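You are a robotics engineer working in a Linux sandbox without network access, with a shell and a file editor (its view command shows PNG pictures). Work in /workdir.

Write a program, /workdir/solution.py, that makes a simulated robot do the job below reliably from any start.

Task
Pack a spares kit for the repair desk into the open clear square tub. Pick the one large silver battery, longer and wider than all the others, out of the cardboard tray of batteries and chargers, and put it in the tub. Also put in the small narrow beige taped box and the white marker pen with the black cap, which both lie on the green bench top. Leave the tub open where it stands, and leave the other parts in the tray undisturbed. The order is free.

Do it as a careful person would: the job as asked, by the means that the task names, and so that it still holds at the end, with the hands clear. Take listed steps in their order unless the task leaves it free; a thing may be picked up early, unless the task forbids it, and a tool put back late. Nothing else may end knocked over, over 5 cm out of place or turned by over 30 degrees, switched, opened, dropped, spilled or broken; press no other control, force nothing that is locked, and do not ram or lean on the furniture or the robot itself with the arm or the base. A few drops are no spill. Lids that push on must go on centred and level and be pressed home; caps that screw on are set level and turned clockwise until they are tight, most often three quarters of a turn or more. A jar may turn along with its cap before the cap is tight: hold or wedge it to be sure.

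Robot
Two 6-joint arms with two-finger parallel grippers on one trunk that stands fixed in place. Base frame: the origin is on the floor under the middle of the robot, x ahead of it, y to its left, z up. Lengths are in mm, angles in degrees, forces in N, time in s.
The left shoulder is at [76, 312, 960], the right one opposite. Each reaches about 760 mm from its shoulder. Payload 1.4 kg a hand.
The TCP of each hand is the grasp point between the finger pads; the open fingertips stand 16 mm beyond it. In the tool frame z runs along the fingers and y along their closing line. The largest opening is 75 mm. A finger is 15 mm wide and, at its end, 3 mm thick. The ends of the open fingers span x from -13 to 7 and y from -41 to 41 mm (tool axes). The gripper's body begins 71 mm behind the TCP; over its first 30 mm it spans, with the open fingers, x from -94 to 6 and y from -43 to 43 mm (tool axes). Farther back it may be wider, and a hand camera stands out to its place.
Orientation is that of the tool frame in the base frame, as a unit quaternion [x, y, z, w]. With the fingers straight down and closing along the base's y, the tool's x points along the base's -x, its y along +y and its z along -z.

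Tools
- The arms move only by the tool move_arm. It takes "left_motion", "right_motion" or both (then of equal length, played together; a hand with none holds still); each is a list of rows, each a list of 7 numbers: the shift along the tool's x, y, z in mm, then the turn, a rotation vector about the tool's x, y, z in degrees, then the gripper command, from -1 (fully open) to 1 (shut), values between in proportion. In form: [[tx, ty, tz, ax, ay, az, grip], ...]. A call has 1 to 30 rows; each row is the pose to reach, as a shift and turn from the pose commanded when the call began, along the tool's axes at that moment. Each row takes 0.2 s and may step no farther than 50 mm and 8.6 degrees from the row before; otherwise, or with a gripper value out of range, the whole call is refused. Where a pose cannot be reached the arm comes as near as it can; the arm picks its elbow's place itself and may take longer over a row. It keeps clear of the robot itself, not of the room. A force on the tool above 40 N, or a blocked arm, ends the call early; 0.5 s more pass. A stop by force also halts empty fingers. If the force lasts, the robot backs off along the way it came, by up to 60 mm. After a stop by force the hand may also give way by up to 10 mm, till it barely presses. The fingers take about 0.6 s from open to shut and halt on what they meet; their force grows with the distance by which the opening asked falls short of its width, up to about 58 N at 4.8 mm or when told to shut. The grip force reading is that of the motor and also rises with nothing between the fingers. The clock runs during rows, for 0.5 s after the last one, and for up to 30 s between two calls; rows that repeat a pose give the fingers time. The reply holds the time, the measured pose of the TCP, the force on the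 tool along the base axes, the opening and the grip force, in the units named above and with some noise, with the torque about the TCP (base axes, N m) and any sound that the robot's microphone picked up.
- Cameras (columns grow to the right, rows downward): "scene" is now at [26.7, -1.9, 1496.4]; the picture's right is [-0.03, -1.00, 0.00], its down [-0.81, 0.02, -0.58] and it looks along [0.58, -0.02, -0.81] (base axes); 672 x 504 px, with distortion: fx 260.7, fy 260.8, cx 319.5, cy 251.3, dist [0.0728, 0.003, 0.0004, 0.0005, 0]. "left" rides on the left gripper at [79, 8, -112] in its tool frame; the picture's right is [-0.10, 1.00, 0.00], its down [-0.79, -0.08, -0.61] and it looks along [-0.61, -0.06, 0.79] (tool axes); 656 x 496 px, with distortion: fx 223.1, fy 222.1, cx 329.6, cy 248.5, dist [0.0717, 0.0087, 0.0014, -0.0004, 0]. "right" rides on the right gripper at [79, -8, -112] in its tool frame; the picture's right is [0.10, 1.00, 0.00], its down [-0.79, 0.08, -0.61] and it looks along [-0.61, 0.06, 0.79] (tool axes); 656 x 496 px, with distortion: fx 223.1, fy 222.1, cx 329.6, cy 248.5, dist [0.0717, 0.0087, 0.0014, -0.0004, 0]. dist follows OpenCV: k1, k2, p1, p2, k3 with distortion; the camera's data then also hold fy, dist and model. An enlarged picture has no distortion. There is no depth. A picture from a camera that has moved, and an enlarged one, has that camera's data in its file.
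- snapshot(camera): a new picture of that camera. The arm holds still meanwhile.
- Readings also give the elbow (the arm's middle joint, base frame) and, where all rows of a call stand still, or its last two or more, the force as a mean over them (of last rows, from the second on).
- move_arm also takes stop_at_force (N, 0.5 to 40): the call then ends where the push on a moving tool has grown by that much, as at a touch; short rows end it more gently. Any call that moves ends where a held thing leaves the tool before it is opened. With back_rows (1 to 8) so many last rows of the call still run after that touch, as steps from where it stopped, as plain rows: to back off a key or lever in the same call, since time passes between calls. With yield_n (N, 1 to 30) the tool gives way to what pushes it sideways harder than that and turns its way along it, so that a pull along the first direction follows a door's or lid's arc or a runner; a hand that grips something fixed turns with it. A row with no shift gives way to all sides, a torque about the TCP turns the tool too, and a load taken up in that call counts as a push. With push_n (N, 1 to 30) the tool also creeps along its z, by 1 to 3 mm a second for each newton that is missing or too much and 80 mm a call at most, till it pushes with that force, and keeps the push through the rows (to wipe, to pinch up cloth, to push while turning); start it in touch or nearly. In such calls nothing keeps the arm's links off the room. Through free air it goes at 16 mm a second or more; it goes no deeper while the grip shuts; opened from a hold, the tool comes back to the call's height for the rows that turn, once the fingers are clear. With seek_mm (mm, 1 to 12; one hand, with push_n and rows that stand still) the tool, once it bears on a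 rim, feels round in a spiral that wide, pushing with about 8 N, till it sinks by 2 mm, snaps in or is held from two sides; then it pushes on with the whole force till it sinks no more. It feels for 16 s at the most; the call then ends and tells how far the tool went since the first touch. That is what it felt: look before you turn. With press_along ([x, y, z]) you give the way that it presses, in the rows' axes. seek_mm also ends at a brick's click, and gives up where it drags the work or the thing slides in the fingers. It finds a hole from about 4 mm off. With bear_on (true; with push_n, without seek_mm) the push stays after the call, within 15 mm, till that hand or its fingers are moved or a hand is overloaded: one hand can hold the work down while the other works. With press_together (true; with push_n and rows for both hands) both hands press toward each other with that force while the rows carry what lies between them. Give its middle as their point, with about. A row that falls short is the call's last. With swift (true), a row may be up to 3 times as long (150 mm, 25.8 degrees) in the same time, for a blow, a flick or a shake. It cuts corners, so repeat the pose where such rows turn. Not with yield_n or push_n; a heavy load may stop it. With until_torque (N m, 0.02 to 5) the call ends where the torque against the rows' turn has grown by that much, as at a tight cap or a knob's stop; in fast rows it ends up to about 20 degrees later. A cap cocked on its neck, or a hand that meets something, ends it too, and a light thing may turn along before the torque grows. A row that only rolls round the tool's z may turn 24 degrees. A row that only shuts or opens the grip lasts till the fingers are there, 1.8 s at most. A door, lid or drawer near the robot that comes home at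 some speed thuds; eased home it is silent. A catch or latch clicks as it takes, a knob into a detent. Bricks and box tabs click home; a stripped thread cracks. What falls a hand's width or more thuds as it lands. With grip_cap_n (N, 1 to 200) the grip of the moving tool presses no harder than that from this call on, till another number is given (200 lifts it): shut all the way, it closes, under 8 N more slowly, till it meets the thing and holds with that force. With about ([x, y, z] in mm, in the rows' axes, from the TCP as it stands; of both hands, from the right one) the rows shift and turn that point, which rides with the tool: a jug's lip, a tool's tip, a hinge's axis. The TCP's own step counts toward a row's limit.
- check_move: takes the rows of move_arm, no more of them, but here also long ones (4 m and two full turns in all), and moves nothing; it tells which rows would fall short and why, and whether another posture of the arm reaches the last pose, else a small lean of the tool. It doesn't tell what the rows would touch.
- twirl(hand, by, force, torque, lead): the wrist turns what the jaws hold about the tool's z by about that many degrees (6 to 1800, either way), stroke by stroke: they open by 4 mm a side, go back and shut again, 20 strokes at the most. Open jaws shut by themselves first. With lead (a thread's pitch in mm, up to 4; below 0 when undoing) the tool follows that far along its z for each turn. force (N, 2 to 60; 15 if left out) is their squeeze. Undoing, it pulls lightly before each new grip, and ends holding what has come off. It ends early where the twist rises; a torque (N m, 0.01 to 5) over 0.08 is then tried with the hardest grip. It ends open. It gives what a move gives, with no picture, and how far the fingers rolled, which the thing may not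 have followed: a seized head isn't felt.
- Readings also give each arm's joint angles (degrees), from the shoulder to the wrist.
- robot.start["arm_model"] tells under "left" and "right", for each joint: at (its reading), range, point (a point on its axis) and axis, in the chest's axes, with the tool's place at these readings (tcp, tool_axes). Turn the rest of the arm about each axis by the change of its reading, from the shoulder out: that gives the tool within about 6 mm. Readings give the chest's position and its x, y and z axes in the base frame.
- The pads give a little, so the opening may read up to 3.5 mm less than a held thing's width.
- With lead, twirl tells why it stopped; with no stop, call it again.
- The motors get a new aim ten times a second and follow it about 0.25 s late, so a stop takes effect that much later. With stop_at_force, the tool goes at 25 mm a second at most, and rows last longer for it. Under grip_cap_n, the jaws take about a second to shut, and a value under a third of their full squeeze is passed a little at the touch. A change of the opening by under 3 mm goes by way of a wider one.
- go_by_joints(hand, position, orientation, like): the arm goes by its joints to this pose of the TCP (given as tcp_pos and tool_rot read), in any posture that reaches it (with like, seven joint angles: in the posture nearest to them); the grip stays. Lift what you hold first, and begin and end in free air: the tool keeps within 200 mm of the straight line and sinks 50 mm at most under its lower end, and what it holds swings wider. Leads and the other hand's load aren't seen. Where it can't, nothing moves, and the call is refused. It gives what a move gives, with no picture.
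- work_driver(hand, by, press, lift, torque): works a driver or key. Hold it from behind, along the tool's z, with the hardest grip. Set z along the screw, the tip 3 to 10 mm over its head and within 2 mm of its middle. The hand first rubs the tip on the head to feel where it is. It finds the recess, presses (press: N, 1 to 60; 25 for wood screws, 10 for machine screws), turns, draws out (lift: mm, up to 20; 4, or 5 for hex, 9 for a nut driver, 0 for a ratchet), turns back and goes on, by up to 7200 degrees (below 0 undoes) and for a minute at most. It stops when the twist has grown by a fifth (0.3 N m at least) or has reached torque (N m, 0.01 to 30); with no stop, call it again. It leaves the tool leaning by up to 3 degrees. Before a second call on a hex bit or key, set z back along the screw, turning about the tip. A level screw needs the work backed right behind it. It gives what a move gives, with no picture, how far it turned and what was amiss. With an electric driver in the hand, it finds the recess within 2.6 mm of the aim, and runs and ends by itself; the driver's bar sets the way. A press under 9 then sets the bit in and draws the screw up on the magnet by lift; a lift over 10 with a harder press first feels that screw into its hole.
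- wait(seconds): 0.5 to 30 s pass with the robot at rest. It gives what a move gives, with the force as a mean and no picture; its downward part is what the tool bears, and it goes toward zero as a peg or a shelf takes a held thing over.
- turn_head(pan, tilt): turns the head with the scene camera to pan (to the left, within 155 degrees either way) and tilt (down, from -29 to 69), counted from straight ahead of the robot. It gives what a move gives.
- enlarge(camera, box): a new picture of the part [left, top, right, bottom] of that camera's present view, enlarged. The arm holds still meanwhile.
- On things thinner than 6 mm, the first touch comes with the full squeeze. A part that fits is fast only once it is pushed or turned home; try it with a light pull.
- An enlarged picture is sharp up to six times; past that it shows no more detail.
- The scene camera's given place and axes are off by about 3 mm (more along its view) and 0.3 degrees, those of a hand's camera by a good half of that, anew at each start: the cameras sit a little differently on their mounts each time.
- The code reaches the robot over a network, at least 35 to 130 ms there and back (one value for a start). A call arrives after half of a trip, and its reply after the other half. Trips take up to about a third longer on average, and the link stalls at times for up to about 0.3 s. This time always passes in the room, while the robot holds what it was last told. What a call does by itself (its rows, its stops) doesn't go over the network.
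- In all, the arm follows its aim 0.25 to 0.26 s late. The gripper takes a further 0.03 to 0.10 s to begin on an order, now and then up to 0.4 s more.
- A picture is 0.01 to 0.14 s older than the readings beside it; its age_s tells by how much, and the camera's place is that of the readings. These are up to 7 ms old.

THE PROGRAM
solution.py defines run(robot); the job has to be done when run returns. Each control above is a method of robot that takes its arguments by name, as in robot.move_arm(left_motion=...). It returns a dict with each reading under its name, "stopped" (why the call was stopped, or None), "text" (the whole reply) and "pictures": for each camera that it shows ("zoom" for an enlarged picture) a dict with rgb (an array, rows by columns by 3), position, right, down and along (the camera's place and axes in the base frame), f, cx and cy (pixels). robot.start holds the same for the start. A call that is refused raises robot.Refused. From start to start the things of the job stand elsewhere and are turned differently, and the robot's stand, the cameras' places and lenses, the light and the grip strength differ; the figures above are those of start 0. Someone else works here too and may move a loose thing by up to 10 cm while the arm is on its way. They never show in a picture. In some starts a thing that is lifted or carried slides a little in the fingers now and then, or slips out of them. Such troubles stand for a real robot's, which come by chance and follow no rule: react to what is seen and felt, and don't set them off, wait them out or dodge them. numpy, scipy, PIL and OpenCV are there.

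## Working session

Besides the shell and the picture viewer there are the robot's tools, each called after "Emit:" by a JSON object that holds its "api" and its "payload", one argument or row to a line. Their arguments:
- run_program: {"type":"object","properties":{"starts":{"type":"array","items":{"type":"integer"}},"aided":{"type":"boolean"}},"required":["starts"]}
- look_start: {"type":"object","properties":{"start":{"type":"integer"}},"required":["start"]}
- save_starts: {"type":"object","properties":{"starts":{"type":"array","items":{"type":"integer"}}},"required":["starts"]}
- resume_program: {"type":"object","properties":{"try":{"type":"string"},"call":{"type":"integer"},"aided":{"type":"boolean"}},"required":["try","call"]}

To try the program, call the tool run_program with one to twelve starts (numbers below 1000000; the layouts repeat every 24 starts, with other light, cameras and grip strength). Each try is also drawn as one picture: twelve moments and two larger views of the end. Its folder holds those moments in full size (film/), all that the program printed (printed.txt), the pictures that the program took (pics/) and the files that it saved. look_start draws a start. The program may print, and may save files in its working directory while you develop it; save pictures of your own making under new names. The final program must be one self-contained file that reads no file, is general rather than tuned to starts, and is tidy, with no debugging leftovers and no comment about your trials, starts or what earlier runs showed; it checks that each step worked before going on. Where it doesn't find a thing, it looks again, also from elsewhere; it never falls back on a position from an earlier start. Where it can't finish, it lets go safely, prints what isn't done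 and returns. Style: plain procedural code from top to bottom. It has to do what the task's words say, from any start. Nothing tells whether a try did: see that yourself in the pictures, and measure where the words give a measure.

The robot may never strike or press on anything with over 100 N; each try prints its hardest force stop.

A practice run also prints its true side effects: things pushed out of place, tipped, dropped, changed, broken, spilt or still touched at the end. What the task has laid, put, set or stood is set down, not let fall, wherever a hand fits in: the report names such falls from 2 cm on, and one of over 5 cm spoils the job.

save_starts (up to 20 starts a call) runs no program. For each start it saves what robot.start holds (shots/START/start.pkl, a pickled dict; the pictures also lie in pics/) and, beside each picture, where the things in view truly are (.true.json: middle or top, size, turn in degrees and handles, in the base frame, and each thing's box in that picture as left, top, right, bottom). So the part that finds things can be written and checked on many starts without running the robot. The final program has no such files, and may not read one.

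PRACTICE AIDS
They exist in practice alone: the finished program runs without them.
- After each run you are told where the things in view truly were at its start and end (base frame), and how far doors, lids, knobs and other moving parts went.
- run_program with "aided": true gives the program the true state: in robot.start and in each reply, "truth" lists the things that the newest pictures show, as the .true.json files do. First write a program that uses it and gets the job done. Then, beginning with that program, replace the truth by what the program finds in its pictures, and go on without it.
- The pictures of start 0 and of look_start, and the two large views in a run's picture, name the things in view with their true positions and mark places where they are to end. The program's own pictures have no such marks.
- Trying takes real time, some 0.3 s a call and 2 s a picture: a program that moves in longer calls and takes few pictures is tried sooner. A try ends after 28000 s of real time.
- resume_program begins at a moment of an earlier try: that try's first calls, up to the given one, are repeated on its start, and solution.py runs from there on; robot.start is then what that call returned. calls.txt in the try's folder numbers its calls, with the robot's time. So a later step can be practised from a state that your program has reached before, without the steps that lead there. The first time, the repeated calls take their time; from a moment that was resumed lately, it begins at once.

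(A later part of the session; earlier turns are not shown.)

```bash
cd /workdir && cat src/b_see.py
```

```text
# ---------------------------------------------------------------- seeing

def project(view, points):
    """Pixel places of points; those behind the camera land outside the picture."""
    local = (points - view["position"]) @ np.stack([view["right"], view["down"], view["along"]], 1)
    depth = np.maximum(local[..., 2], 1e-3)
    x, y = np.clip(local[..., 0] / depth, -4, 4), np.clip(local[..., 1] / depth, -4, 4)
    if view.get("dist") is not None:
        k1, k2, p1, p2, k3 = view["dist"]
        r2 = x * x + y * y
        gain = 1 + r2 * (k1 + r2 * (k2 + r2 * k3))
        x, y = (x * gain + 2 * p1 * x * y + p2 * (r2 + 2 * x * x),
                y * gain + 2 * p2 * x * y + p1 * (r2 + 2 * y * y))
    return np.stack([view["f"] * x + view["cx"], view.get("fy", view["f"]) * y + view["cy"]], -1)


def sample(image, pixels):
    return cv2.remap(image, pixels.astype(np.float32), None, cv2.INTER_LINEAR)


def in_picture(view, pixels):
    return np.all((pixels > 2) & (pixels < np.array(view["rgb"].shape[1::-1]) - 3), axis=-1)


def gradient(level):
    return np.dstack(np.gradient(level)[::-1])


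def edge_field(rgb, channel):
    """Gradient directions in one channel, of length near 1 on a clear edge and near 0 elsewhere."""
    logs = cv2.GaussianBlur(np.log(rgb.astype(np.float32) + 12), (0, 0), 1.8 if channel == PALE else 1.0)
    if channel == PALE:
        # Clear plastic pales what lies behind it, but changes neither its hue nor, by much, its brightness.
        tint = logs - logs.mean(2, keepdims=True)
        strength = np.linalg.norm(tint, axis=2) + 0.12
        hue_step = np.linalg.norm(np.dstack([gradient(tint[..., k] / strength) for k in range(3)]), axis=2)
        foreign = np.maximum(hue_step / 0.10, np.linalg.norm(gradient(logs.max(2)), axis=2) / 0.11)
        weight = 1 / (1 + cv2.dilate(foreign, np.ones((5, 5))) ** 6)
        slope, faint = gradient(-np.log(strength)), 0.012
    else:
        slope, faint, weight = gradient(logs @ CHANNELS[channel]), 0.05, 1
    steep = cv2.dilate(np.linalg.norm(slope, axis=2), np.ones((3, 3)))
    return slope * (weight / np.hypot(steep, faint))[..., None]


def straight_edge(a, b, inward, channel, step):
    """Edge samples as rows of: point, tangent, direction in which the channel rises, channel."""
    a, b = np.array(a, float), np.array(b, float)
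    count = max(2, round(np.linalg.norm(b - a) / step))
    return [[*(a + (b - a) * (k + 0.5) / count), *unit(b - a), *inward, channel] for k in range(count)]


def rounded_ring(half_x, half_y, radius, z):
    """Points round a rounded rectangle and their outward normals."""
    points, normals = [], []
    for quarter in range(4):
        a, b = (half_x, half_y) if quarter % 2 == 0 else (half_y, half_x)
        side = [([a, y * (b - radius), z], [1, 0, 0]) for y in np.linspace(-0.92, 0.92, 11)]
        for angle in np.radians([9, 27, 45, 63, 81]):
            normal = np.array([np.cos(angle), np.sin(angle), 0])
            side.append(([a - radius, b - radius, z] + radius * normal, normal))
        points += [turn(90 * quarter * UP) @ point for point, _ in side]
        normals += [turn(90 * quarter * UP) @ normal for _, normal in side]
    return np.array(points), np.array(normals)


def tub_edges(eye):
    channel = PALE if np.linalg.norm(eye) < 500 else WARM
    flange, mouth = rounded_ring(88, 80.5, 37, 50), rounded_ring(71.5, 65.5, 22.5, 50)
    foot, normals = rounded_ring(65.5, 59.5, 20, -43)
    rows = []
    for ring, rise in ((flange, -1), (mouth, 1)):
        rows += [[*p, *np.cross(UP, n), *(rise * n), channel] for p, n in zip(*ring)]
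    facing = ((eye - foot) * (normals - 0.1 * UP)).sum(1) > 0
    rows += [[*p, *np.cross(UP, n), *-n, channel] for p, n in zip(foot[facing], normals[facing])]
    for k in np.flatnonzero(facing != np.roll(facing, 1)):
        low, high = (foot[k] + foot[k - 1]) / 2, (mouth[0][k] + mouth[0][k - 1]) / 2
        rows += straight_edge(low, low + 0.8 * (high - low), -normals[k], channel, 10)
    return rows


def box_edges(eye, up):
    rows = []
    faces = [sign * axis for axis in np.eye(3) for sign in (-1, 1)]
    for face in faces:
        for other in faces:
            if face @ other != 0 or (eye - face * HALF["box"]) @ face < 0:
                continue
            middle, along = (face + other) * (HALF["box"] - 0.4), np.cross(face, other) * HALF["box"]
            if face @ up > 0.7:
                rows += straight_edge(middle - along, middle + along, -other, RED, 6)
            if (eye - other * HALF["box"]) @ other < 0:
                rows += straight_edge(middle - along, middle + along, -other, WARM, 6)
    return rows


def pen_edges(eye):
    axis = np.array([1.0, 0.0, 0.0])
    front = 8.6 * unit(eye * [0, 1, 1])
    flank = np.cross(axis, front)
    rows = []
    for side in (flank, -flank):
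        rows += straight_edge(side - 57 * axis, side + 20 * axis, -side, RED, 5)
        rows += straight_edge(1.05 * side + 24 * axis, 1.05 * side + 62 * axis, -side, DARK, 5)
    for x, rise, channel in ((-58.5, 1, RED), (21.5, -1, RED), (67, -1, DARK), (-67.5, 1, DARK)):
        end_on = channel == DARK and (eye[0] - x) * x > 0
        crown = -front if end_on else front
        for angle in np.radians(np.linspace(-50, 50, 8 if channel == RED else 3)):
            point = x * axis + crown * np.cos(angle) + flank * np.sin(angle)
            rows.append([*point, *unit(np.cross(axis, point)), *(rise * axis), channel])
    return rows


def battery_edges(eye):
    z = 4.0 * np.sign(eye[2])
    rows = straight_edge([-31, -13, z], [-31, 13, z], [1, 0, 0], BLUE, 2.5)
    rows += straight_edge([25, -13, z], [25, 13, z], [1, 0, 0], YELLOW, 2)
    rows += straight_edge([31.3, -12, z], [31.3, 12, z], [-1, 0, 0], YELLOW, 6)
    for side in (-1, 1):
        rows += straight_edge([-29, 14.3 * side, z], [23, 14.3 * side, z], [0, -side, 0], BLUE, 3)
    return rows


def tray_edges():
    near_right, near_left, far_right = HALF["tray"] * [[-1, -1, -1], [-1, 1, -1], [1, -1, -1]]
    return (straight_edge(near_right, far_right, [0, 1, 0], WARM, 10)
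            + straight_edge(near_right, near_left, [1, 0, 0], WARM, 10))


def bin_edges(eye):
    rows = []
    for point, normal in zip(*rounded_ring(79, 98, 14, 38)):
        facing = unit(eye - point) @ normal > 0.3
        rows.append([*point, *np.cross(UP, normal), *-normal, BLUE if facing else COOL])
    for point, normal in zip(*rounded_ring(60, 80, 12, -38)):
        if unit(eye - point) @ normal > 0.3:
            rows.append([*point, *np.cross(UP, normal), *-normal, COOL])
    return rows


def outline(name, eye, up):
    """Edge samples of a thing in its own frame, as seen from `eye`."""
    if name == "tray":
        rows = tray_edges()
    elif name == "box":
        rows = box_edges(eye, up)
    else:
        rows = {"tub": tub_edges, "bin": bin_edges, "pen": pen_edges, "battery": battery_edges}[name](eye)
    rows = np.array(rows)
    return rows[:, :3], rows[:, 3:6], unit(rows[:, 6:9]), rows[:, 9].astype(int)


def edge_profiles(view, pixels, normals, channels, offsets):
    """How much the picture looks like the wanted edge at offsets along each sample's normal."""
    fields = view.setdefault("fields", {})
    profiles = np.zeros((len(pixels), len(offsets)))
    for channel in set(channels):
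        if channel not in fields:
            fields[channel] = edge_field(view["rgb"], channel)
        used = channels == channel
        across = normals[used, None]
        for slide in (-2, 0, 2):
            places = pixels[used, None] + offsets[:, None] * across + slide * across[..., ::-1] * [1, -1]
            profiles[used] += (sample(fields[channel], places) * across).sum(2) / 3
    return profiles.clip(0, 1)


def fit_outline(view, name, pose, spread, reaches):
    """Moves a thing, from many starts within `spread`, until its outline lies on the picture's edges.

    Each pass looks `reach` pixels far. Returns a sighting: how well it matches (0 to 1), the pose,
    the share of the outline that is in view, and the edge samples that were met.
    """
    random = np.random.default_rng(0)
    spread = np.array(spread, float) + 1e-3
    change = np.zeros(6)
    for reach in reaches:
        now = nudged(pose, change)
        points, tangents, rises, channels = outline(name, to_local(now, view["position"]), now[1][2])
        pixels, along, toward = (project(view, to_world(now, points + d)) for d in (0, tangents, rises))
        normals = unit((along - pixels)[:, ::-1] * [1, -1])
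        normals *= np.sign((normals * (toward - pixels)).sum(1))[:, None]
        shown = in_picture(view, pixels)
        if "hidden" in view:
            shown &= sample(view["hidden"], pixels[None])[0] == 0
        if shown.mean() < 0.2:
            return {"match": 0.0, "pose": pose, "shown": 0.0}
        points, pixels, normals = points[shown], pixels[shown], normals[shown]
        offsets = np.arange(-reach, reach + 0.1, 0.5)
        profiles = edge_profiles(view, pixels, normals, channels[shown], offsets)
        crests = profiles * (profiles >= ndimage.maximum_filter1d(profiles, 7, axis=1))
        strongest = np.argsort(-crests, axis=1)[:, :5]
        rows = np.arange(len(points))
        strengths = crests[rows[:, None], strongest] ** 2

        def shifts(changes):
            return ((project(view, to_world(nudged(pose, changes), points)) - pixels) * normals).sum(-1)

        slopes = 10 * shifts(change + 0.1 * np.eye(6)).T
        products = (slopes[:, :, None] * slopes[:, None]).reshape(-1, 36)
        tries = change + spread * reach / reaches[0] * random.standard_normal((8 * reach, 6))
        tries[:4] = change
        widest = random.uniform(1, max(1, reach / 2.5), (len(tries), 1, 1))
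        for narrowing in np.linspace(1, 0, 9):
            gaps = offsets[strongest] - shifts(tries)[..., None]
            weights = strengths / (1 + (gaps / widest ** narrowing) ** 2) ** 2
            normal = (weights.sum(2) @ products).reshape(-1, 6, 6) + np.diag(2 / spread ** 2)
            pull = (weights * gaps).sum(2) @ slopes - 2 * tries / spread ** 2
            tries += np.linalg.solve(normal, pull[..., None])[..., 0]
        values = profiles[rows, np.clip(np.round(2 * (shifts(tries) + reach)), 0, len(offsets) - 1).astype(int)]
        best = np.argmax(values.mean(1) - 0.002 * np.square(tries / spread).sum(1))
        change = tries[best]
    now, met = nudged(pose, change), values[best] > 0.2
    return {"match": values[best].mean(), "pose": now, "shown": shown.mean(), "eye": view["position"],
            "points": points[met], "pixels": project(view, to_world(now, points[met])), "normals": normals[met]}


def candidates(view, name, about, half, yaws):
    """The best poses for a thing's top outline that a level shift by up to `half` and one of the yaws make of `about`."""
    middle, lying = about
    scale = {"battery": 1.5, "tray": 3.0}.get(name, 2.0)
    points, _, rises, channels = outline(name, 1e4 * lying[2], lying[2])
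    points, rises = points @ lying.T, rises @ lying.T
    top = (points[:, 2] > points[:, 2].max() - 30) | (name == "pen")
    level = np.median(points[top, 2])
    ray = middle - view["position"]
    parallax = np.outer(level - points[:, 2], ray / ray[2])
    xs, ys = middle[:2, None] + np.arange(-half, half, scale)
    grid = np.stack(np.meshgrid(xs, ys, [middle[2] + level]), -1)[:, :, 0]
    pixels = project(view, grid)
    plan_view = sample(view["rgb"], pixels)
    valid = cv2.erode(in_picture(view, pixels).astype(np.float32), np.ones((7, 7)))[..., None]
    fields = {channel: cv2.GaussianBlur(valid * edge_field(plan_view, channel), (0, 0), 0.8)
              for channel in set(channels[top])}
    best, best_yaw = np.full(grid.shape[:2], -1.0), np.zeros(grid.shape[:2])
    reach = int((np.linalg.norm(HALF[name]) + np.abs(parallax).max()) / scale) + 2
    for yaw in yaws:
        cells = np.round((points @ turn(yaw * UP).T + parallax) / scale).astype(int) + reach
        normals = rises @ turn(yaw * UP).T
        score = 0
        for channel, field in fields.items():
            used = top & (channels == channel)
            for axis in (0, 1):
                kernel = np.zeros((2 * reach + 1, 2 * reach + 1), np.float32)
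                np.add.at(kernel, (cells[used, 1], cells[used, 0]), normals[used, axis] / top.sum())
                score = score + cv2.filter2D(field[..., axis], -1, kernel, borderType=cv2.BORDER_CONSTANT)
        best_yaw[score > best] = yaw
        best = np.maximum(best, score)
    found = []
    for _ in range(3):
        row, column = np.unravel_index(best.argmax(), best.shape)
        found.append((np.array([xs[column], ys[row], middle[2]]), turn(best_yaw[row, column] * UP) @ lying))
        cv2.circle(best, (int(column), int(row)), int(12 / scale), -1.0, -1)
    return found


def contrast(view, name, pose):
    """How clearly the battery shows its yellow tape, or the pen its black cap; 1 is clearly enough."""
    if name == "battery":
        z = 4.0 * np.sign(to_local(pose, view["position"])[2])
        strips, channel, enough = [[[28, -11, z], [28, 11, z]], [[17, -11, z], [17, 11, z]]], YELLOW, 0.45
    elif name == "pen":
        strips, channel, enough = [[[-50, -4, 0], [12, 4, 0]], [[30, -6, 0], [60, 6, 0]]], BLUE, 0.5
    else:
        return 1.0
    first, second = (np.median(np.log(sample(view["rgb"], project(view, to_world(pose, polyline(strip, 2)))[None]) + 12.0)
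                               @ CHANNELS[channel]) for strip in strips)
    return (first - second) / enough


def best_match(sightings):
    return max(sightings, key=lambda sighting: sighting["match"])


def find(view, name, perched):
    """The best sighting of a thing in the view's area: lying flat or, if `perched`, on top of other things."""
    sides = [np.eye(3)] + ([turn([90, 0, 0]), turn([0, 90, 0])] if name == "box" else [])
    ground = TRAY_FLOOR_Z if name in ("battery", "bin") else BENCH_Z
    tilts, spread = [[0, 0, 0]], [3, 3, 0, 0, 0, 3]
    if perched:
        ground += PERCH_HEIGHT[name]
        tilts += [[0, 18, 0], [0, -18, 0]] + ([] if name == "pen" else [[18, 0, 0], [-18, 0, 0]])
        spread = [8, 6, 10, 10, 10, 4]
    sightings = []
    for side in sides:
        middle = np.array([*view["middle"], ground + np.abs(side[2]) @ HALF[name]])
        for tilt in tilts:
            for pose in candidates(view, name, (middle, turn(tilt) @ side), view["half"], HEADINGS[name]):
                sighting = fit_outline(view, name, pose, spread, [6, 3])
                sighting["match"] *= min(1, sighting["shown"] / 0.8, contrast(view, name, sighting["pose"]))
                sightings.append(sighting)
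    return best_match(sightings)


def moved_view(view, motion):
    axes = {axis: motion[1] @ view[axis] for axis in ("right", "down", "along")}
    return {**view, **axes, "position": motion[0] + motion[1] @ view["position"]}


def finger_corners(opening, side):
    """The outer edge of one finger, from its straight side round the tip to its slanting side."""
    edge = np.array([[6, 25, -70], [6, 25, -53], [6, 3, 16], [-7, 3, 16], [-93, 25, -54], [-93, 25, -70]], float)
    return (edge + [0, opening / 2, 0]) * [1, side, 1]


def covered_by_hand(view, opening, load=()):
    """Marks the pixels of a hand's picture that show the gripper or what it holds."""
    parts = [box_corners(np.array([51, 46, 11])) + [-44, 0, -78], box_corners(np.array([30, 30, 45])) + [-44, 0, -130]]
    for side in (-1, 1):
        outer = finger_corners(opening, side)
        parts.append(np.vstack([outer, outer * [1, 0, 1] + [0, side * opening / 2, 0]]))
    if len(load):
        parts.append(load)
    mask = np.zeros(view["rgb"].shape[:2], np.uint8)
    for part in parts:
        cv2.fillConvexPoly(mask, cv2.convexHull(project(view, part).astype(np.int32)), 255)
    return cv2.dilate(mask, np.ones((9, 9)))


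def misfit(sighting, view, pose):
    """How far a pose's edges lie from the sighted ones, in units of their uncertainty."""
    offsets = ((project(view, to_world(pose, sighting["points"])) - sighting["pixels"]) * sighting["normals"]).sum(1)
    pixels_per_mm = view["f"] / np.linalg.norm(sighting["pose"][0] - view["position"])
    return offsets / (np.hypot(0.3, 0.4 * pixels_per_mm) * np.sqrt(len(offsets) / 12))
```

```bash
cd /workdir && cat src/c_plan.py
```

```text
# ---------------------------------------------------------------- planning

def hand_points(hand, opening):
    """Points on the outer edges of the fingers, the gripper's body and its camera, in the tool frame."""
    camera_y = 8 * SIDE[hand]
    parts = [polyline([[-15, 0, -90], [-15, 0, -118], [74, camera_y, -117]], 12)]
    for side in (-1, 1):
        finger = finger_corners(opening, side)
        parts += [polyline(finger, 8), polyline(finger[[1, 4]], 14),
                  polyline([[6, 0, -71], [6, 43, -71], [-94, 43, -71], [-94, 0, -71]], 15) * [1, side, 1],
                  polyline([[6, 0, -86], [6, 43, -86]], 15) * [1, side, 1],
                  [[x, camera_y + 12 * side, z] for x, z in ((73, -119), (90, -104), (105, -121), (88, -136))]]
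    return np.vstack(parts)


def body_points(name):
    grid = np.meshgrid(np.linspace(-1, 1, 9), [-1, 0, 1], [-1, 1])
    points = np.stack(grid, -1).reshape(-1, 3) * HALF[name]
    if name == "battery":
        return np.vstack([points, polyline([[40, 0, 0], [63, 0, 0]], 8)])
    return points * ([1, 0.85, 0.85] if name == "pen" else 1)


def outside(local, half_x, half_y, radius):
    """Level distance of points from a rounded rectangle, below zero within it."""
    return corner_distance(np.abs(local[..., 0]) - half_x + radius, np.abs(local[..., 1]) - half_y + radius) - radius


def corner_distance(a, b):
    return np.hypot(np.maximum(a, 0), np.maximum(b, 0)) + np.minimum(np.maximum(a, b), 0)


def lies_in(world, container, pose):
    return outside(to_local(world[container], pose[0]), *HALF[container][:2] - 20, 20) < 0


def gap_to(name, pose, points):
    """The least distance from points (the last but one axis) to a thing."""
    local = to_local(pose, points)
    above = np.abs(local[..., 2]) - HALF[name][2] if name in KIT else local[..., 2] - HALF[name][2]
    if name == "tub":
        mouth = outside(local, 71.5, 65.5, 22.5)
        gaps = corner_distance(np.maximum(0.09 * np.minimum(above, 0) - mouth, mouth - 16), above)
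    elif name == "tray":
        wall = outside(local, *HALF[name][:2], 0)
        gaps = np.minimum(corner_distance(np.abs(wall + 10) - 10, above), corner_distance(wall, points[..., 2] - HEAP_TOP_Z))
    else:
        gaps = corner_distance(outside(local, *HALF[name][:2], 0), above)
    return gaps.min(-1)


def crowding(gap, wanted):
    return 0.6 * np.maximum(wanted - gap, 0) ** 2


def grip_frame(name, pose):
    """Tool axes for gripping a thing squarely from above across its narrower side, and its half sizes along them."""
    upright = np.argmax(np.abs(pose[1][2]))
    long, narrow = (axis for axis in range(3) if axis != upright)
    x, z = pose[1][:, long], -pose[1][:, upright] * np.sign(pose[1][2, upright])
    if name == "pen":
        z = unit(x * x[2] - UP)
    return np.stack([x, np.cross(z, x), z], 1), HALF[name][[long, narrow, upright]]


def underside(name, pose):
    return pose[0][2] - grip_frame(name, pose)[1][2]


def settled(world, name, pose):
    """About where a thing that is let go in the tub comes to lie: on the floor or on what is there already."""
    tops = [world[other][0][2] + HALF[other][2] for other in KIT if other in world and lies_in(world, "tub", world[other])]
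    height = min(pose[0][2], max(tops, default=TUB_FLOOR_Z) + HALF[name][2])
    return np.array([*pose[0][:2], height]), turn(heading(pose) * UP)


def grip_pose(name, pose, facing, choice):
    """Tool poses for choices of (shift along the thing, pitch about the closing line, lean to the side)."""
    axes, half = grip_frame(name, pose)
    tilt = euler("XY", choice[..., [2, 1]] * [1, -1])
    tips = box_corners(np.array([6.5, half[1] + 3, 0])) + [0, 0, 16]
    lowest = (tilt[..., 2, :] @ tips.T).max(-1)
    depth = min(2 * half[2], GRIP_DEPTH)
    pad = tilt[..., 2] * (16 - depth / 2)
    place = np.stack([choice[..., 0] - pad[..., 0], -pad[..., 1], depth - half[2] - lowest], -1)
    return chain((pose[0], axes * [facing, facing, 1]), (place, tilt))


def release_pose(tub, held, choice):
    """Tool poses for choices of (the thing's middle from the tub's, the hand's heading, tilt and roll)."""
    matrix = euler("ZYX", choice[..., 3:] * [1, -1, 1]) @ FINGERS_DOWN
    return tub[0] + choice[..., :3] - (matrix @ held[0][..., None])[..., 0], matrix


def reach_cost(arm, tool):
    read = nudged(tool, -arm["error"])
    high = within_reach(arm["hand"], lifted(read, 130.0))
    return (12 * overreach(arm["hand"], read) + 1.5 * np.maximum(overreach(arm["hand"], lifted(read, 60.0)) - 3, 0)
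            + 6 * np.maximum(overreach(arm["hand"], high) - 4, 0))


def grip_cost(arm, world, name, tool, choice):
    half = grip_frame(name, world[name])[1]
    local = hand_points(arm["hand"], 2 * half[1] + FINGER_ROOM[name])
    points = to_world(tool, local)
    body = points[:, local[:, 2] < -50]
    cost = reach_cost(arm, tool) + 0.05 * np.maximum(joints_for(arm["hand"], tool)[1] - 470, 0)
    cost += crowding(body[..., 2].min(1) - BENCH_Z, 20)
    for other, pose in world.items():
        if other != name:
            reaching_in = other == "tray" and lies_in(world, "tray", world[name])
            cost += crowding(gap_to(other, pose, body if reaching_in else points), 7 if other == "bin" else 14)
    off_middle = choice[:, 0] / min(half[0], 40)
    return cost + 10 * off_middle ** 2 + 80 * off_middle ** 4 + 0.004 * (choice[:, 1] - 15) ** 2 + 0.1 * choice[:, 2] ** 2


def release_cost(arm, world, name, held, choice):
    """The height at which the thing is let go, plus penalties for what is tight or out of reach."""
    tool = release_pose(world["tub"], held, choice)
    opening = 2 * grip_frame(name, world[name])[1][1] + RELEASE_ROOM
    hand, body = to_world(tool, hand_points(arm["hand"], opening)), to_world(chain(tool, held), body_points(name))
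    cost = choice[:, 2] + reach_cost(arm, tool) + 0.002 * choice[:, 5] ** 2
    cost += crowding(45 - np.linalg.norm(choice[:, :2], axis=1), 0)
    cost += crowding(np.minimum(hand[..., 2].min(1), body[..., 2].min(1)) - TUB_FLOOR_Z, -2)
    for other, pose in world.items():
        if other in KIT and other != name:
            sunk = lifted(pose, -8.0 * lies_in(world, "tub", pose))
            cost += crowding(gap_to(other, sunk, hand), 5) + crowding(gap_to(other, sunk, body), 6)
        elif other in ("tub", "tray"):
            for points in (hand, body):
                gap = gap_to(other, pose, points)
                cost += crowding(gap, 7) + 0.03 * crowding(gap, 16)
    return cost


def best_of(cost, starts, spread):
    """Searches briefly from each start, then at length from the better ones."""
    rough = sorted((search(cost, start, spread, 100, 12) for start in starts), key=lambda found: found[0])
    return min((search(cost, choice, 0.4 * np.array(spread), 140, 22) for _, choice in rough[:2]),
               key=lambda found: found[0])


def plan_release(arm, world, name, held, guess):
    def cost(choices):
        return release_cost(arm, world, name, held, choices) + 0.003 * np.square(choices - guess)[:, 3:].sum(1)

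    return best_of(cost, [guess], [8, 8, 8, 8, 6, 6])[1]


def plan_grip(arm, world, name, facing, guesses, spread):
    """The grip, and the release that goes with it, which set a thing down lowest with room to spare."""
    def cost(choices):
        tool = grip_pose(name, world[name], facing, choices[:, :3])
        held = chain(inverse(tool), world[name])
        return grip_cost(arm, world, name, tool, choices[:, :3]) + release_cost(arm, world, name, held, choices[:, 3:])

    total, choice = best_of(cost, guesses, spread * np.array([8, 12, 6, 15, 15, 15, 20, 10, 10]))
    return {"cost": total, "arm": arm, "facing": facing, "grip": choice[:3], "release": choice[3:]}


def plan_job(arms, world, name):
    """Tries each hand that is near enough, facing either end of the thing."""
    plans = []
    for arm in arms:
        to_thing, to_tub = (world[key][0] - arm_base(arm["hand"]) for key in (name, "tub"))
        if np.linalg.norm(to_thing[:2]) < 720:
            bearing = np.degrees(np.arctan2(to_tub[1], to_tub[0]))
            guesses = [[0, 15, 0, 0, 0, 10, bearing + swerve, 30, 0] for swerve in (-40, 0, 40)]
            plans += [plan_grip(arm, world, name, facing, guesses, 1.0) for facing in (-1, 1)]
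    return min(plans, key=lambda plan: plan["cost"], default=None)
```

```bash
cd /workdir && sed -n 1,420p src/d_act.py
```

```text
# ---------------------------------------------------------------- moving

class Trouble(Exception):
    """A step did not work out as it should."""


def take_reading(arm, reply):
    hand = arm["hand"]
    arm["read"] = np.array(reply[hand + "_tcp_pos"], float), Rotation.from_quat(reply[hand + "_tool_rot"]).as_matrix()
    arm["width"] = reply[hand + "_gripper_width"]


def tool_pose(arm):
    """Where the tool truly is, as far as its camera has shown."""
    return nudged(arm["read"], arm["error"])


def difference(a, b):
    return np.concatenate([b[0] - a[0], turn_vector(b[1] @ a[1].T)])


def send(robot, arm, aims):
    grip = float(np.clip(1 - arm["opening"] / 37.5, -1, 1))
    steps = [chain(inverse(arm["aim"]), aim) for aim in aims]
    rows = [shift.tolist() + turn_vector(spin).tolist() + [grip] for shift, spin in steps]
    try:
        reply = robot.move_arm(**{arm["hand"] + "_motion": rows}, grip_cap_n=GRIP_FORCE)
    except robot.Refused as refusal:
        raise Trouble(f"the move is refused: {refusal}") from refusal
    take_reading(arm, reply)
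    arm["aim"] = arm["read"] if reply["stopped"] else aims[-1]
    if reply["stopped"]:
        raise Trouble(reply["stopped"])


def follow(robot, arm, path):
    """Goes through poses, as the arm reads them.

    Each joint is led by what friction makes it lag. The soft arm swings after a jerk, so the
    motion starts and ends gently and is given a moment to settle.
    """
    hand = arm["hand"]
    joints, lead = joints_for(hand, arm["read"])[0], np.zeros(6)
    aims, rows_needed = [joints_for(hand, arm["aim"])[0]], [0.0]
    for pose in path:
        previous, joints = joints, joints_for(hand, within_reach(hand, pose))[0]
        lead = np.clip(lead + 2 * (joints - previous), -JOINT_LAG, JOINT_LAG)
        aims.append(joints + lead)
        shift, spin = np.linalg.norm(difference(pose_for(hand, aims[-2]), pose_for(hand, aims[-1])).reshape(2, 3), axis=1)
        rows_needed.append(rows_needed[-1] + max(shift / 25, spin / 4.3, np.abs(aims[-1] - aims[-2])[:3].max() / 2.5))
    legs = int(rows_needed[-1] / 30) + 1
    per_leg = rows_needed[-1] / legs
    time = np.linspace(0, 1, min(30, int(4 + 5 * np.sqrt(per_leg))) + 1)[1:]
    for leg in range(legs):
        progress = per_leg * (leg + time ** 3 * (10 - 15 * time + 6 * time ** 2))
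        rows = np.stack([np.interp(progress, rows_needed, column) for column in np.transpose(aims)], 1)
        send(robot, arm, [pose_for(hand, row) for row in rows])
    take_reading(arm, robot.wait(seconds=0.5))


def move_straight(robot, arm, goal):
    """Returns by how much the tool misses the goal."""
    change = difference(arm["read"], nudged(goal, -arm["error"]))
    follow(robot, arm, [nudged(arm["read"], part * change) for part in np.linspace(0, 1, 7)[1:]])
    return tool_pose(arm)[0] - goal[0]


def set_opening(robot, arm, opening):
    arm["opening"] = opening
    send(robot, arm, [arm["aim"]] * 2)


def bear_down(robot, arm):
    """Lowers the shoulder and elbow a little, so that the fingertips rest on what is under them with a few newtons."""
    joints = joints_for(arm["hand"], arm["aim"])[0]
    send(robot, arm, [pose_for(arm["hand"], joints + part * BEARING_DOWN) for part in (0.15, 0.4, 0.65, 0.85, 1, 1)])


def aloft(arm, pose):
    """The pose raised until the hand and what it holds pass over everything."""
    points = np.vstack([hand_points(arm["hand"], 75), arm["load"]])
    return lifted(pose, max(0.0, TRAVEL_Z - to_world(pose, points)[:, 2].min()))


def rise(robot, arm):
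    move_straight(robot, arm, aloft(arm, tool_pose(arm)))


def travel(robot, arm, goal):
    """Goes by the joints to the place above the goal."""
    hand = arm["hand"]
    end = within_reach(hand, nudged(aloft(arm, goal), -arm["error"]))
    first, last = joints_for(hand, arm["read"])[0], joints_for(hand, end)[0]
    between = np.linspace(first, last, 20)[1:-1]
    follow(robot, arm, [aloft(arm, pose_for(hand, joints)) for joints in between] + [end])


def park(robot, arm):
    """Takes the arm out of the scene camera's way. Afterwards its commanded pose is known exactly."""
    side = SIDE[arm["hand"]]
    pose = np.array([220.0, 25.0 + 525.0 * side, 1000.0]), turn(40 * side * UP) @ FINGERS_DOWN
    travel(robot, arm, nudged(pose, arm["error"]))
    try:
        take_reading(arm, robot.go_by_joints(hand=arm["hand"], position=pose[0].tolist(),
                                             orientation=Rotation.from_matrix(pose[1]).as_quat().tolist()))
    except robot.Refused as refusal:
        raise Trouble(f"parking is refused: {refusal}") from refusal
    arm["aim"] = pose


# ---------------------------------------------------------------- looking

def hand_view(robot, arm):
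    """A picture from the hand, with the camera's place given in the tool frame."""
    view = moved_view(robot.snapshot(camera=arm["hand"])["pictures"][arm["hand"]], inverse(arm["read"]))
    return {**view, "fields": {}, "hidden": covered_by_hand(view, arm["width"])}


def zoom_on(robot, scene, middle, half):
    pixels = project(scene, box_corners(np.array([half, half, 0])) + [*middle, BENCH_Z])
    size = scene["rgb"].shape[1::-1]
    box = [*np.clip(pixels.min(0), 0, size), *np.clip(pixels.max(0), 0, size)]
    view = robot.enlarge(camera="scene", box=[int(edge) for edge in box])["pictures"]["zoom"]
    return {**view, "middle": middle, "half": half + 30}


def views_from_head(robot, pan, tilt, half):
    robot.turn_head(pan=pan, tilt=tilt)
    scene = robot.snapshot(camera="scene")["pictures"]["scene"]
    return {side: zoom_on(robot, scene, middle, half) for side, middle in WORK_AREAS.items()}


def views_from_hands(robot, arms):
    views = {}
    for arm in arms:
        middle = WORK_AREAS[arm["hand"]]
        travel(robot, arm, (np.array([440.0, middle[1] - 40, 940.0]), FINGERS_DOWN))
        views[arm["hand"]] = {**moved_view(hand_view(robot, arm), tool_pose(arm)), "middle": middle, "half": 280}
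        park(robot, arm)
    return views


def seek(world, views, name, thorough):
    """Enters a thing's pose in `world`, if one of the views shows it."""
    sighting = best_match(find(view, name, False) for view in views)
    if thorough and sighting["match"] < GOOD_MATCH[name]:
        sighting = best_match(find(view, name, True) for view in views)
    if sighting["match"] < GOOD_MATCH[name]:
        return
    world[name] = position, axes = sighting["pose"]
    if name in KIT and "tub" in world and not lies_in(world, "tub", world[name]):
        # What lies on top of others in the tub seems to lie on the bench behind it.
        ray = sighting["eye"] - position
        nearer = position + PERCH_HEIGHT[name] * ray / ray[2], axes
        if lies_in(world, "tub", nearer):
            world[name] = nearer


def survey(robot, free_arms, needed):
    """The poses of the things in sight. While a needed one is missing, it looks again from elsewhere."""
    world = {}
    for head in (*HEAD_LOOKS, None):
        views = views_from_head(robot, *head) if head else views_from_hands(robot, free_arms)
        for name in (*STANDS_ON, *KIT):
            fitting = [view for side, view in views.items() if STANDS_ON.get(name, side) == side]
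            if fitting and name not in world:
                seek(world, fitting, name, name in KIT and name in needed)
        if all(name in world for name in needed):
            break
    return world


def correct_hand(arm, view, name, sighting, expected, doubt):
    """Shares out what a sighting shows between the hand's error and the thing's, and returns the thing's pose.

    `doubt` scales how far the hand may be off. What neither error explains is trouble.
    """
    own = [2, 2, 2, 4, 4, 1.5] if name == "battery" else [2, 2, 0.7, 1, 1, 1]
    spread = np.concatenate([doubt * np.array([7, 7, 6, 3, 3, 3]), own])

    def residuals(change):
        seen = moved_view(view, nudged(arm["read"], arm["error"] + change[:6]))
        return np.concatenate([misfit(sighting, seen, nudged(expected, change[6:])), change / spread])

    solved = least_squares(residuals, np.zeros(12))
    if solved.cost > 14:
        raise Trouble(f"the {name} has moved")
    arm["error"] = arm["error"] + solved.x[:6]
    return nudged(expected, solved.x[6:])


def locate_thing(arm, view, name, expected, doubt):
    """The pose of a part of the kit, from a hand's picture. One that lies flat also shows the hand's error."""
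    placed = moved_view(view, tool_pose(arm))
    poses = candidates(placed, name, expected, HALF[name][0] + 50, np.arange(-16, 17, 4.0)) + [expected]
    sighting = best_match(fit_outline(placed, name, pose, spread, [28, 14, 4])
                          for pose in poses for spread in ([5, 5, 6, 3, 3, 3], [8, 8, 18, 9, 9, 5]))
    if sighting["match"] < 0.92 * GOOD_MATCH[name]:
        raise Trouble(f"the hand's camera does not show the {name} where it was")
    if max(underside(name, expected), underside(name, sighting["pose"])) > TRAY_FLOOR_Z + 15:
        return sighting["pose"]
    return correct_hand(arm, view, name, sighting, expected, doubt)


def locate_tub(arm, view, expected, doubt, least_match):
    placed = {**moved_view(view, tool_pose(arm)), "hidden": covered_by_hand(view, arm["width"], arm["load"])}
    reaches = [int(50 * doubt), int(25 * doubt), 8, 4]
    sighting = fit_outline(placed, "tub", expected, doubt * np.array([10, 10, 7, 3, 3, 3]), reaches)
    if sighting["match"] < least_match:
        raise Trouble("the hand's camera does not show the tub where it was")
    return correct_hand(arm, view, "tub", sighting, expected, doubt)


def sight_in_hand(view, name, held):
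    """Finds the held thing in the tool frame. It may slide and swing between the pads."""
    return fit_outline(view, name, held, [7, 1.5, 5, 2.5, 6, 1.5], [30, 12, 4])


# ---------------------------------------------------------------- the job

def check_hold(arm, world, name):
    width = 2 * grip_frame(name, world[name])[1][1]
    if not width - 6 < arm["width"] < width + 5:
        raise Trouble(f"the {name} is not between the fingers")


def pick(robot, world, name, plan):
    """Grips a thing where it lies and returns its pose in the tool frame."""
    arm, facing, half = plan["arm"], plan["facing"], grip_frame(name, world[name])[1]
    depth = min(2 * half[2], GRIP_DEPTH)
    arm["opening"] = 2 * half[1] + FINGER_ROOM[name]
    travel(robot, arm, grip_pose(name, world[name], facing, plan["grip"]))
    for doubt, height in ((1.0, depth + 40), (0.5, depth + 14), (0.4, 0.0)):
        world[name] = locate_thing(arm, hand_view(robot, arm), name, world[name], doubt)
        if height > 0:
            plan.update(plan_grip(arm, world, name, facing, [[*plan["grip"], *plan["release"]]], 0.3))
        grip = grip_pose(name, world[name], facing, plan["grip"])
        miss = move_straight(robot, arm, lifted(grip, height))
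    if np.linalg.norm(miss) > 14:
        raise Trouble(f"the fingers did not get down round the {name}")
    if depth < GRIP_DEPTH:
        bear_down(robot, arm)
    set_opening(robot, arm, 0)
    check_hold(arm, world, name)
    held = to_local(tool_pose(arm), world[name][0]) * [1, 0, 1], grip[1].T @ world[name][1]
    sighting = sight_in_hand(hand_view(robot, arm), name, held)
    if sighting["match"] < 0.6 * GOOD_MATCH[name] or np.linalg.norm(sighting["pose"][0] - held[0]) > 16:
        raise Trouble(f"the {name} sits badly in the fingers")
    return sighting["pose"]


def lower_into_tub(robot, world, name, plan, least_match):
    """Carries the held thing over the tub, sights both from there, and goes down to where it is to be let go."""
    arm = plan["arm"]
    ahead = turn(plan["release"][3] * UP)
    goal = world["tub"][0] + ahead @ [-30, 0, 115], ahead @ turn([0, -25, 0]) @ FINGERS_DOWN
    for doubt in (1.0, 0.5):
        travel(robot, arm, goal)
        check_hold(arm, world, name)
        view = hand_view(robot, arm)
        sighting = sight_in_hand(view, name, plan["held"])
        if sighting["match"] > 0.8 * GOOD_MATCH[name]:
            plan["held"] = sighting["pose"]
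        arm["load"] = to_world(plan["held"], body_points(name))
        world["tub"] = locate_tub(arm, view, world["tub"], doubt, least_match)
        plan["release"] = plan_release(arm, world, name, plan["held"], plan["release"])
        goal = release_pose(world["tub"], plan["held"], plan["release"])
    for height in (60.0, 25.0, 0.0):
        miss = move_straight(robot, arm, lifted(goal, height))
        check_hold(arm, world, name)
        if height > 0 and miss[2] > 12:
            raise Trouble(f"the {name} met something on the way into the tub")


def find_tub_again(robot, arm, world):
    """Holds the hand aside while the scene camera looks. What is in the tub has gone along with it."""
    travel(robot, arm, (np.array([430.0, 230.0 * SIDE[arm["hand"]], BENCH_Z]), tool_pose(arm)[1]))
    tub = survey(robot, [], ["tub"]).get("tub", world["tub"])
    for name in KIT:
        if name in world and lies_in(world, "tub", world[name]):
            world[name] = world[name][0] + tub[0] - world["tub"][0], world[name][1]
    world["tub"] = tub


def bring(robot, world, name, plan):
    """Takes a thing down into the tub and returns its pose there. Failing that, it sets the thing down where it was."""
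    arm = plan["arm"]
    plan["held"] = pick(robot, world, name, plan)
    arm["load"] = to_world(plan["held"], body_points(name))
    source = tool_pose(arm)
    rise(robot, arm)
    for least_match in (0.37, 0.28, 0.2):
        try:
            lower_into_tub(robot, world, name, plan, least_match)
            return chain(tool_pose(arm), plan["held"])
        except Trouble as trouble:
            print(f"On the way with the {name}: {trouble}.")
        rise(robot, arm)
        check_hold(arm, world, name)
        find_tub_again(robot, arm, world)
    travel(robot, arm, source)
    move_straight(robot, arm, source)
    raise Trouble("it does not go into the tub")


def let_go_and_leave(robot, arm):
    """Opens the fingers a little, rises and parks. Tells whether the arm got clear."""
    arm["load"] = NO_LOAD
    for _ in range(3):
        try:
            if arm["opening"] == 0:
                set_opening(robot, arm, arm["width"] + RELEASE_ROOM + 1.5)
            rise(robot, arm)
            park(robot, arm)
            return True
        except Trouble as trouble:
            print(f"Taking the {arm['hand']} hand away: {trouble}.")
    return False


def take_stock(robot, arms, in_tub, confirmed):
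    """Surveys the bench. `in_tub` holds poses counted from the tub's middle, `confirmed` what has been seen in there."""
    world = survey(robot, arms, [name for name in HALF if name not in confirmed])
    if "tub" not in world:
        raise Trouble("the tub is not to be seen")
    for name in KIT:
        if name in world and lies_in(world, "tub", world[name]):
            confirmed.add(name)
            in_tub.setdefault(name, (world[name][0] - world["tub"][0], world[name][1]))
        elif name in world:
            confirmed.discard(name)
            in_tub.pop(name, None)
        if name in in_tub:
            world[name] = world["tub"][0] + in_tub[name][0], in_tub[name][1]
    return world


def pack_kit(robot, arms, in_tub, confirmed):
    tries = dict.fromkeys(KIT, 0)
    while True:
        world = take_stock(robot, arms, in_tub, confirmed)
        waiting = [name for name in KIT if name in world and name not in in_tub and tries[name] < TRIES]
        if not waiting:
            return
        name = min(waiting, key=lambda name: tries[name] // 3)
        plan = plan_job(arms, world, name)
        if plan is None or plan["cost"] > WORST_PLAN:
            print(f"No hand can safely take the {name} to the tub.")
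            tries[name] += 3
            continue
        tries[name] += 1
        try:
            pose = bring(robot, world, name, plan)
            rest = settled(world, name, pose)
            in_tub[name] = rest[0] - world["tub"][0], rest[1]
        except Trouble as trouble:
            print(f"Fetching the {name}: {trouble}.")
        if not let_go_and_leave(robot, plan["arm"]):
            raise Trouble("an arm is stuck")


def run(robot):
    arms = [{"hand": hand, "error": np.zeros(6), "opening": 75.0, "load": NO_LOAD} for hand in ("right", "left")]
    in_tub, confirmed = {}, set()
    try:
        for arm in arms:
            take_reading(arm, robot.start)
            arm["aim"] = arm["read"]
            park(robot, arm)
        pack_kit(robot, arms, in_tub, confirmed)
    except Trouble as trouble:
        print(f"Stopping: {trouble}.")
    for name in KIT:
        if name in confirmed:
            print(f"The {name} is in the tub.")
        elif name in in_tub:
            print(f"Not confirmed: the {name} was let go in the tub, but has not been seen there.")
        else:
            print(f"Not done: the {name} is not in the tub.")
```

```bash
cd /workdir && cat src/e_debug.py; cat show.py; cat rel.py; cat ends.py; ls; ls runs | tail -30
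```

```text
# ---- debug
import pickle, traceback, time
np.set_printoptions(precision=1, suppress=True, linewidth=220)
_L = []; _D = []; _T = {}; _N = {'battery':'large battery','box':'narrow taped box','pen':'marker pen','tub':'clear kit tub'}
def _log(*a): _L.append(' '.join(str(x) for x in a))
def _p(pose): return f'{pose[0]} h{heading(pose):.0f}'
def _v(view): return {k: v for k, v in view.items() if k != 'fields'}
def _wrap(name, after):
    f = globals()[name]
    def g(*a, **k):
        r = f(*a, **k); after(r, *a, **k); return r
    globals()[name] = g
_S = {}
_wrap('best_match', lambda r, *a: _S.update(s=r))
_wrap('fit_outline', lambda r, *a: _S.update(s=r))
_wrap('least_squares', lambda r, *a, **k: _S.update(c=r.cost))
_wrap('seek', lambda r, w, vs, n, t: (_log(' find', n, f"{_S['s']['match']:.2f}", _p(w.get(n, _S['s']['pose']))), _D.append(dict(kind='find', name=n, view=_v(min(vs, key=lambda v: abs(v['middle'][1] - _S['s']['pose'][0][1]))), pose=_S['s']['pose'], match=_S['s']['match']))))
_wrap('plan_job', lambda r, a, w, n, *x: r and _log('PLAN', n, r['arm']['hand'], r['facing'], f"{r['cost']:.0f}", r['grip'], r['release']))
_wrap('plan_release', lambda r, *a: _log(' replan', r))
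_wrap('move_straight', lambda r, ro, arm, goal, *a: _log(f'  #{ro.n} mv', goal[0], 'miss', r, 'dq', joints_for(arm['hand'], arm['read'])[0] - joints_for(arm['hand'], arm['aim'])[0], 'F', ro.last[arm['hand'] + '_force'], 'w', arm['width']))
_wrap('set_opening', lambda r, ro, arm, o: _log(f'  #{ro.n} open', o, '->', arm['width'], ro.last[arm['hand'] + '_finger_force'], 'tool', tool_pose(arm)[0]))
_wrap('sight_in_hand', lambda r, v, n, h: (_log(' inhand', n, f"{r['match']:.2f}", h[0], '->', r['pose'][0], turn_vector(r['pose'][1] @ h[1].T)), _D.append(dict(kind='inhand', name=n, view=_v(v), pose=r['pose'], match=r['match'], start=h))))
_wrap('bear_down', lambda r, ro, arm: _log(f'  #{ro.n} bear', tool_pose(arm)[0], 'F', ro.last[arm['hand'] + '_force']))
_follow = follow; _J = []
def follow(robot, arm, path):
    h = arm['hand']; q0 = joints_for(h, arm['read'])[0]; _follow(robot, arm, path)
    _J.append(dict(hand=h, q0=q0, path=np.array([joints_for(h, within_reach(h, p))[0] for p in path]), aim=joints_for(h, arm['aim'])[0], read=joints_for(h, arm['read'])[0], z=tool_pose(arm)[0][2], w=arm['width'], held=arm['opening'] == 0))
def _located(f, name, arm, view, expected, args):
    before = dict(arm); _S['c'] = -1
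    try: return f()
    finally:
        s = _S['s']; _log(' locate', name, f"{s['match']:.2f} cost {_S['c']:.1f} err", arm['error'], 'at', s['pose'][0])
        _D.append(dict(kind='locate', name=name, view=_v(moved_view(view, tool_pose(before))), raw=_v(view), pose=s['pose'], match=s['match'], start=expected, arm=before, args=args))
_lt, _lu = locate_thing, locate_tub
def locate_thing(arm, view, name, expected, *a): return _located(lambda: _lt(arm, view, name, expected, *a), name, arm, view, expected, a)
def locate_tub(arm, view, expected, *a): return _located(lambda: _lu(arm, view, expected, *a), 'tub', arm, view, expected, a)
class _R:
    def __init__(s, r): s.r = r; s.n = 0; s.start = r.start; s.Refused = r.Refused
    def __getattr__(s, k):
        def g(**kw):
            s.n += 1; r = getattr(s.r, k)(**kw)
            if 'left_force' in r or 'right_force' in r: s.last = r
            if r.get('stopped') or 'sound' in r['text'] or 'reach' in r['text']: _log('   !!', s.n, k, r.get('stopped'), '|', ' / '.join(l for l in r['text'].split('\n') if not l.startswith(('left_', 'right_', 'chest', 'head', 'time')))[:260])
            for t in r.get('truth') or []:
                n = t['name']
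                if n in _N.values():
                    cur = np.r_[t['centre'], t['yaw'], t.get('tilt') or 0]
                    if n not in _T or np.abs(cur - _T[n]).max() > 1.5: _log('   truth', s.n, n, cur); _T[n] = cur
            return r
        return g
_run = run; _print = print
def print(*a): _log('>>', *a); _print(*a)
def run(robot):
    try: _run(_R(robot))
    except Exception: print(traceback.format_exc()[-900:])
    open('log.txt', 'w').write('\n'.join(_L) + '\n'); pickle.dump(_D, open('data.pkl', 'wb')); pickle.dump(_J, open('joints.pkl', 'wb'))
import sys,pickle
from lib import *
np.set_printoptions(precision=1,suppress=True,linewidth=200)
def draw(d,size=480,pose=None,half=None):
    v=d['view']; n=d['name']; pose=pose or d['pose']
    U=project(v,to_world(pose,outline(n,to_local(pose,v['position']),pose[1][2])[0]))
    lo,hi=np.clip(U.min(0),0,[656,496]),np.clip(U.max(0),0,[656,496]); c=(lo+hi)/2; h=half or max((hi-lo).max()/2*1.25,45); k=size/2/h
    im=cv2.warpAffine(v['rgb'][...,::-1],np.array([[k,0,size/2-k*c[0]],[0,k,size/2-k*c[1]]]),(size,size),flags=cv2.INTER_CUBIC)
    for u in (U-c)*k+size/2: cv2.circle(im,(int(u[0]*8),int(u[1]*8)),9,(0,0,255),-1,shift=3)
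    cv2.putText(im,f"{d['kind']} {n} {d['match']:.2f} {d.get('tag','')}",(3,14),0,0.5,(0,255,255),1); return im
def sheet(ims,nc=4):
    while len(ims)%nc: ims.append(ims[0]*0)
    cv2.imwrite('v/a.png',np.vstack([np.hstack(ims[i:i+nc]) for i in range(0,len(ims),nc)]))
if __name__=='__main__':
    D=pickle.load(open(f'runs/{sys.argv[1]}/data.pkl','rb'))
    sheet([draw(d,400) for d in D if any(a in d['kind']+':'+d['name'] for a in sys.argv[2:])])
import sys,re,numpy as np
for r in sys.argv[1:]:
    T={};out=[];L=open(f'runs/{r}/log.txt').read().split('\n');cur='';prev={}
    for l in L:
        l=re.sub(r' +',' ',l)
        if l.startswith('PLAN'): cur=l.split()[1]; out.append('\n  '+' '.join(l.split()[1:5]))
        m=re.match(r' truth (\d+) (.*) \[(.*)\]',l)
        if m:
            n=m[2].split()[-1]; prev[n]=T.get(n); T[n]=(int(m[1]),np.array(m[3].split(),float))
            if n=='tub' and prev[n]: out.append(f'TUB{(T[n][1]-prev[n][1]).astype(int).tolist()}')
        m=re.match(r' locate (\w+) (\S+) cost (\S+)',l)
        if m: out.append(f'{m[1][0]}{m[2][1:]}/{float(m[3]):.0f}')
        m=re.match(r' inhand (\w+) (\S+)',l)
        if m:
            a,b,c=(np.array(x.split(),float) for x in re.findall(r'\[(.*?)\]',l)); big=np.linalg.norm(a-b)>5 or np.linalg.norm(c)>8
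            out.append(f'h{m[2][1:]}'+(f'({np.linalg.norm(a-b):.0f}mm,{np.linalg.norm(c):.0f}d)' if big else ''))
        m=re.match(r' #(\d+) mv .* miss \[(.*?)\]',l)
        if m: miss=np.array(m[2].split(),float).round().astype(int).tolist()
        m=re.match(r' #(\d+) open (\S+) -> (\S+)',l)
        if m and float(m[2])==0: out.append(f'miss{miss} w{m[3]}')
        if m and float(m[2])>0:
            out.append(f'miss{miss}')
            if cur in T and T[cur][0]==int(m[1]): out.append(f'DROP {prev[cur][1][2]:.0f}/{prev[cur][1][4]:.0f}>{T[cur][1][2]:.0f}/{T[cur][1][4]:.0f}')
        if l.startswith('>>') and not l.startswith('>> The '): out.append('<'+l[3:][-52:]+'>')
    print(r,' '.join(out).replace(', ',','))
from show import *
ims=[]
for r in sys.argv[1:]:
    D=[d for d in pickle.load(open(f'runs/{r}/data.pkl','rb')) if d['kind']=='find']
    T=[d for d in D if d['name']=='tub']
    for d in T[-3:]: d['tag']=r; ims.append(draw(d,300))
sheet(ims,6)
base.py
build.sh
ends.py
fits.pkl
lg.sh
lib.py
lib_old.py
mk.py
mont.py
p1.py
p2.py
pics
rel.py
runs
shots
show.py
solution.py
src
src_010
start0
summ.py
t1.py
t10.py
t11.py
t12.py
t13.py
t14.py
t15.py
t16.py
t17.py
t18.py
t19.py
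t2.py
t3.py
t4.py
t5.py
t6.py
t7.py
t8.py
t9.py
v
005_start3
005_start4
005_start6
006_start0
007_start0
008_start0
009_start0
009_start1
010_start16
010_start17
010_start8
011_start17
011_start2
011_start3
011_start4
011_start5
011_start8
012_start7
013_start10
013_start11
013_start12
013_start13
013_start14
013_start15
013_start18
013_start19
013_start40
013_start41
013_start6
013_start9
```

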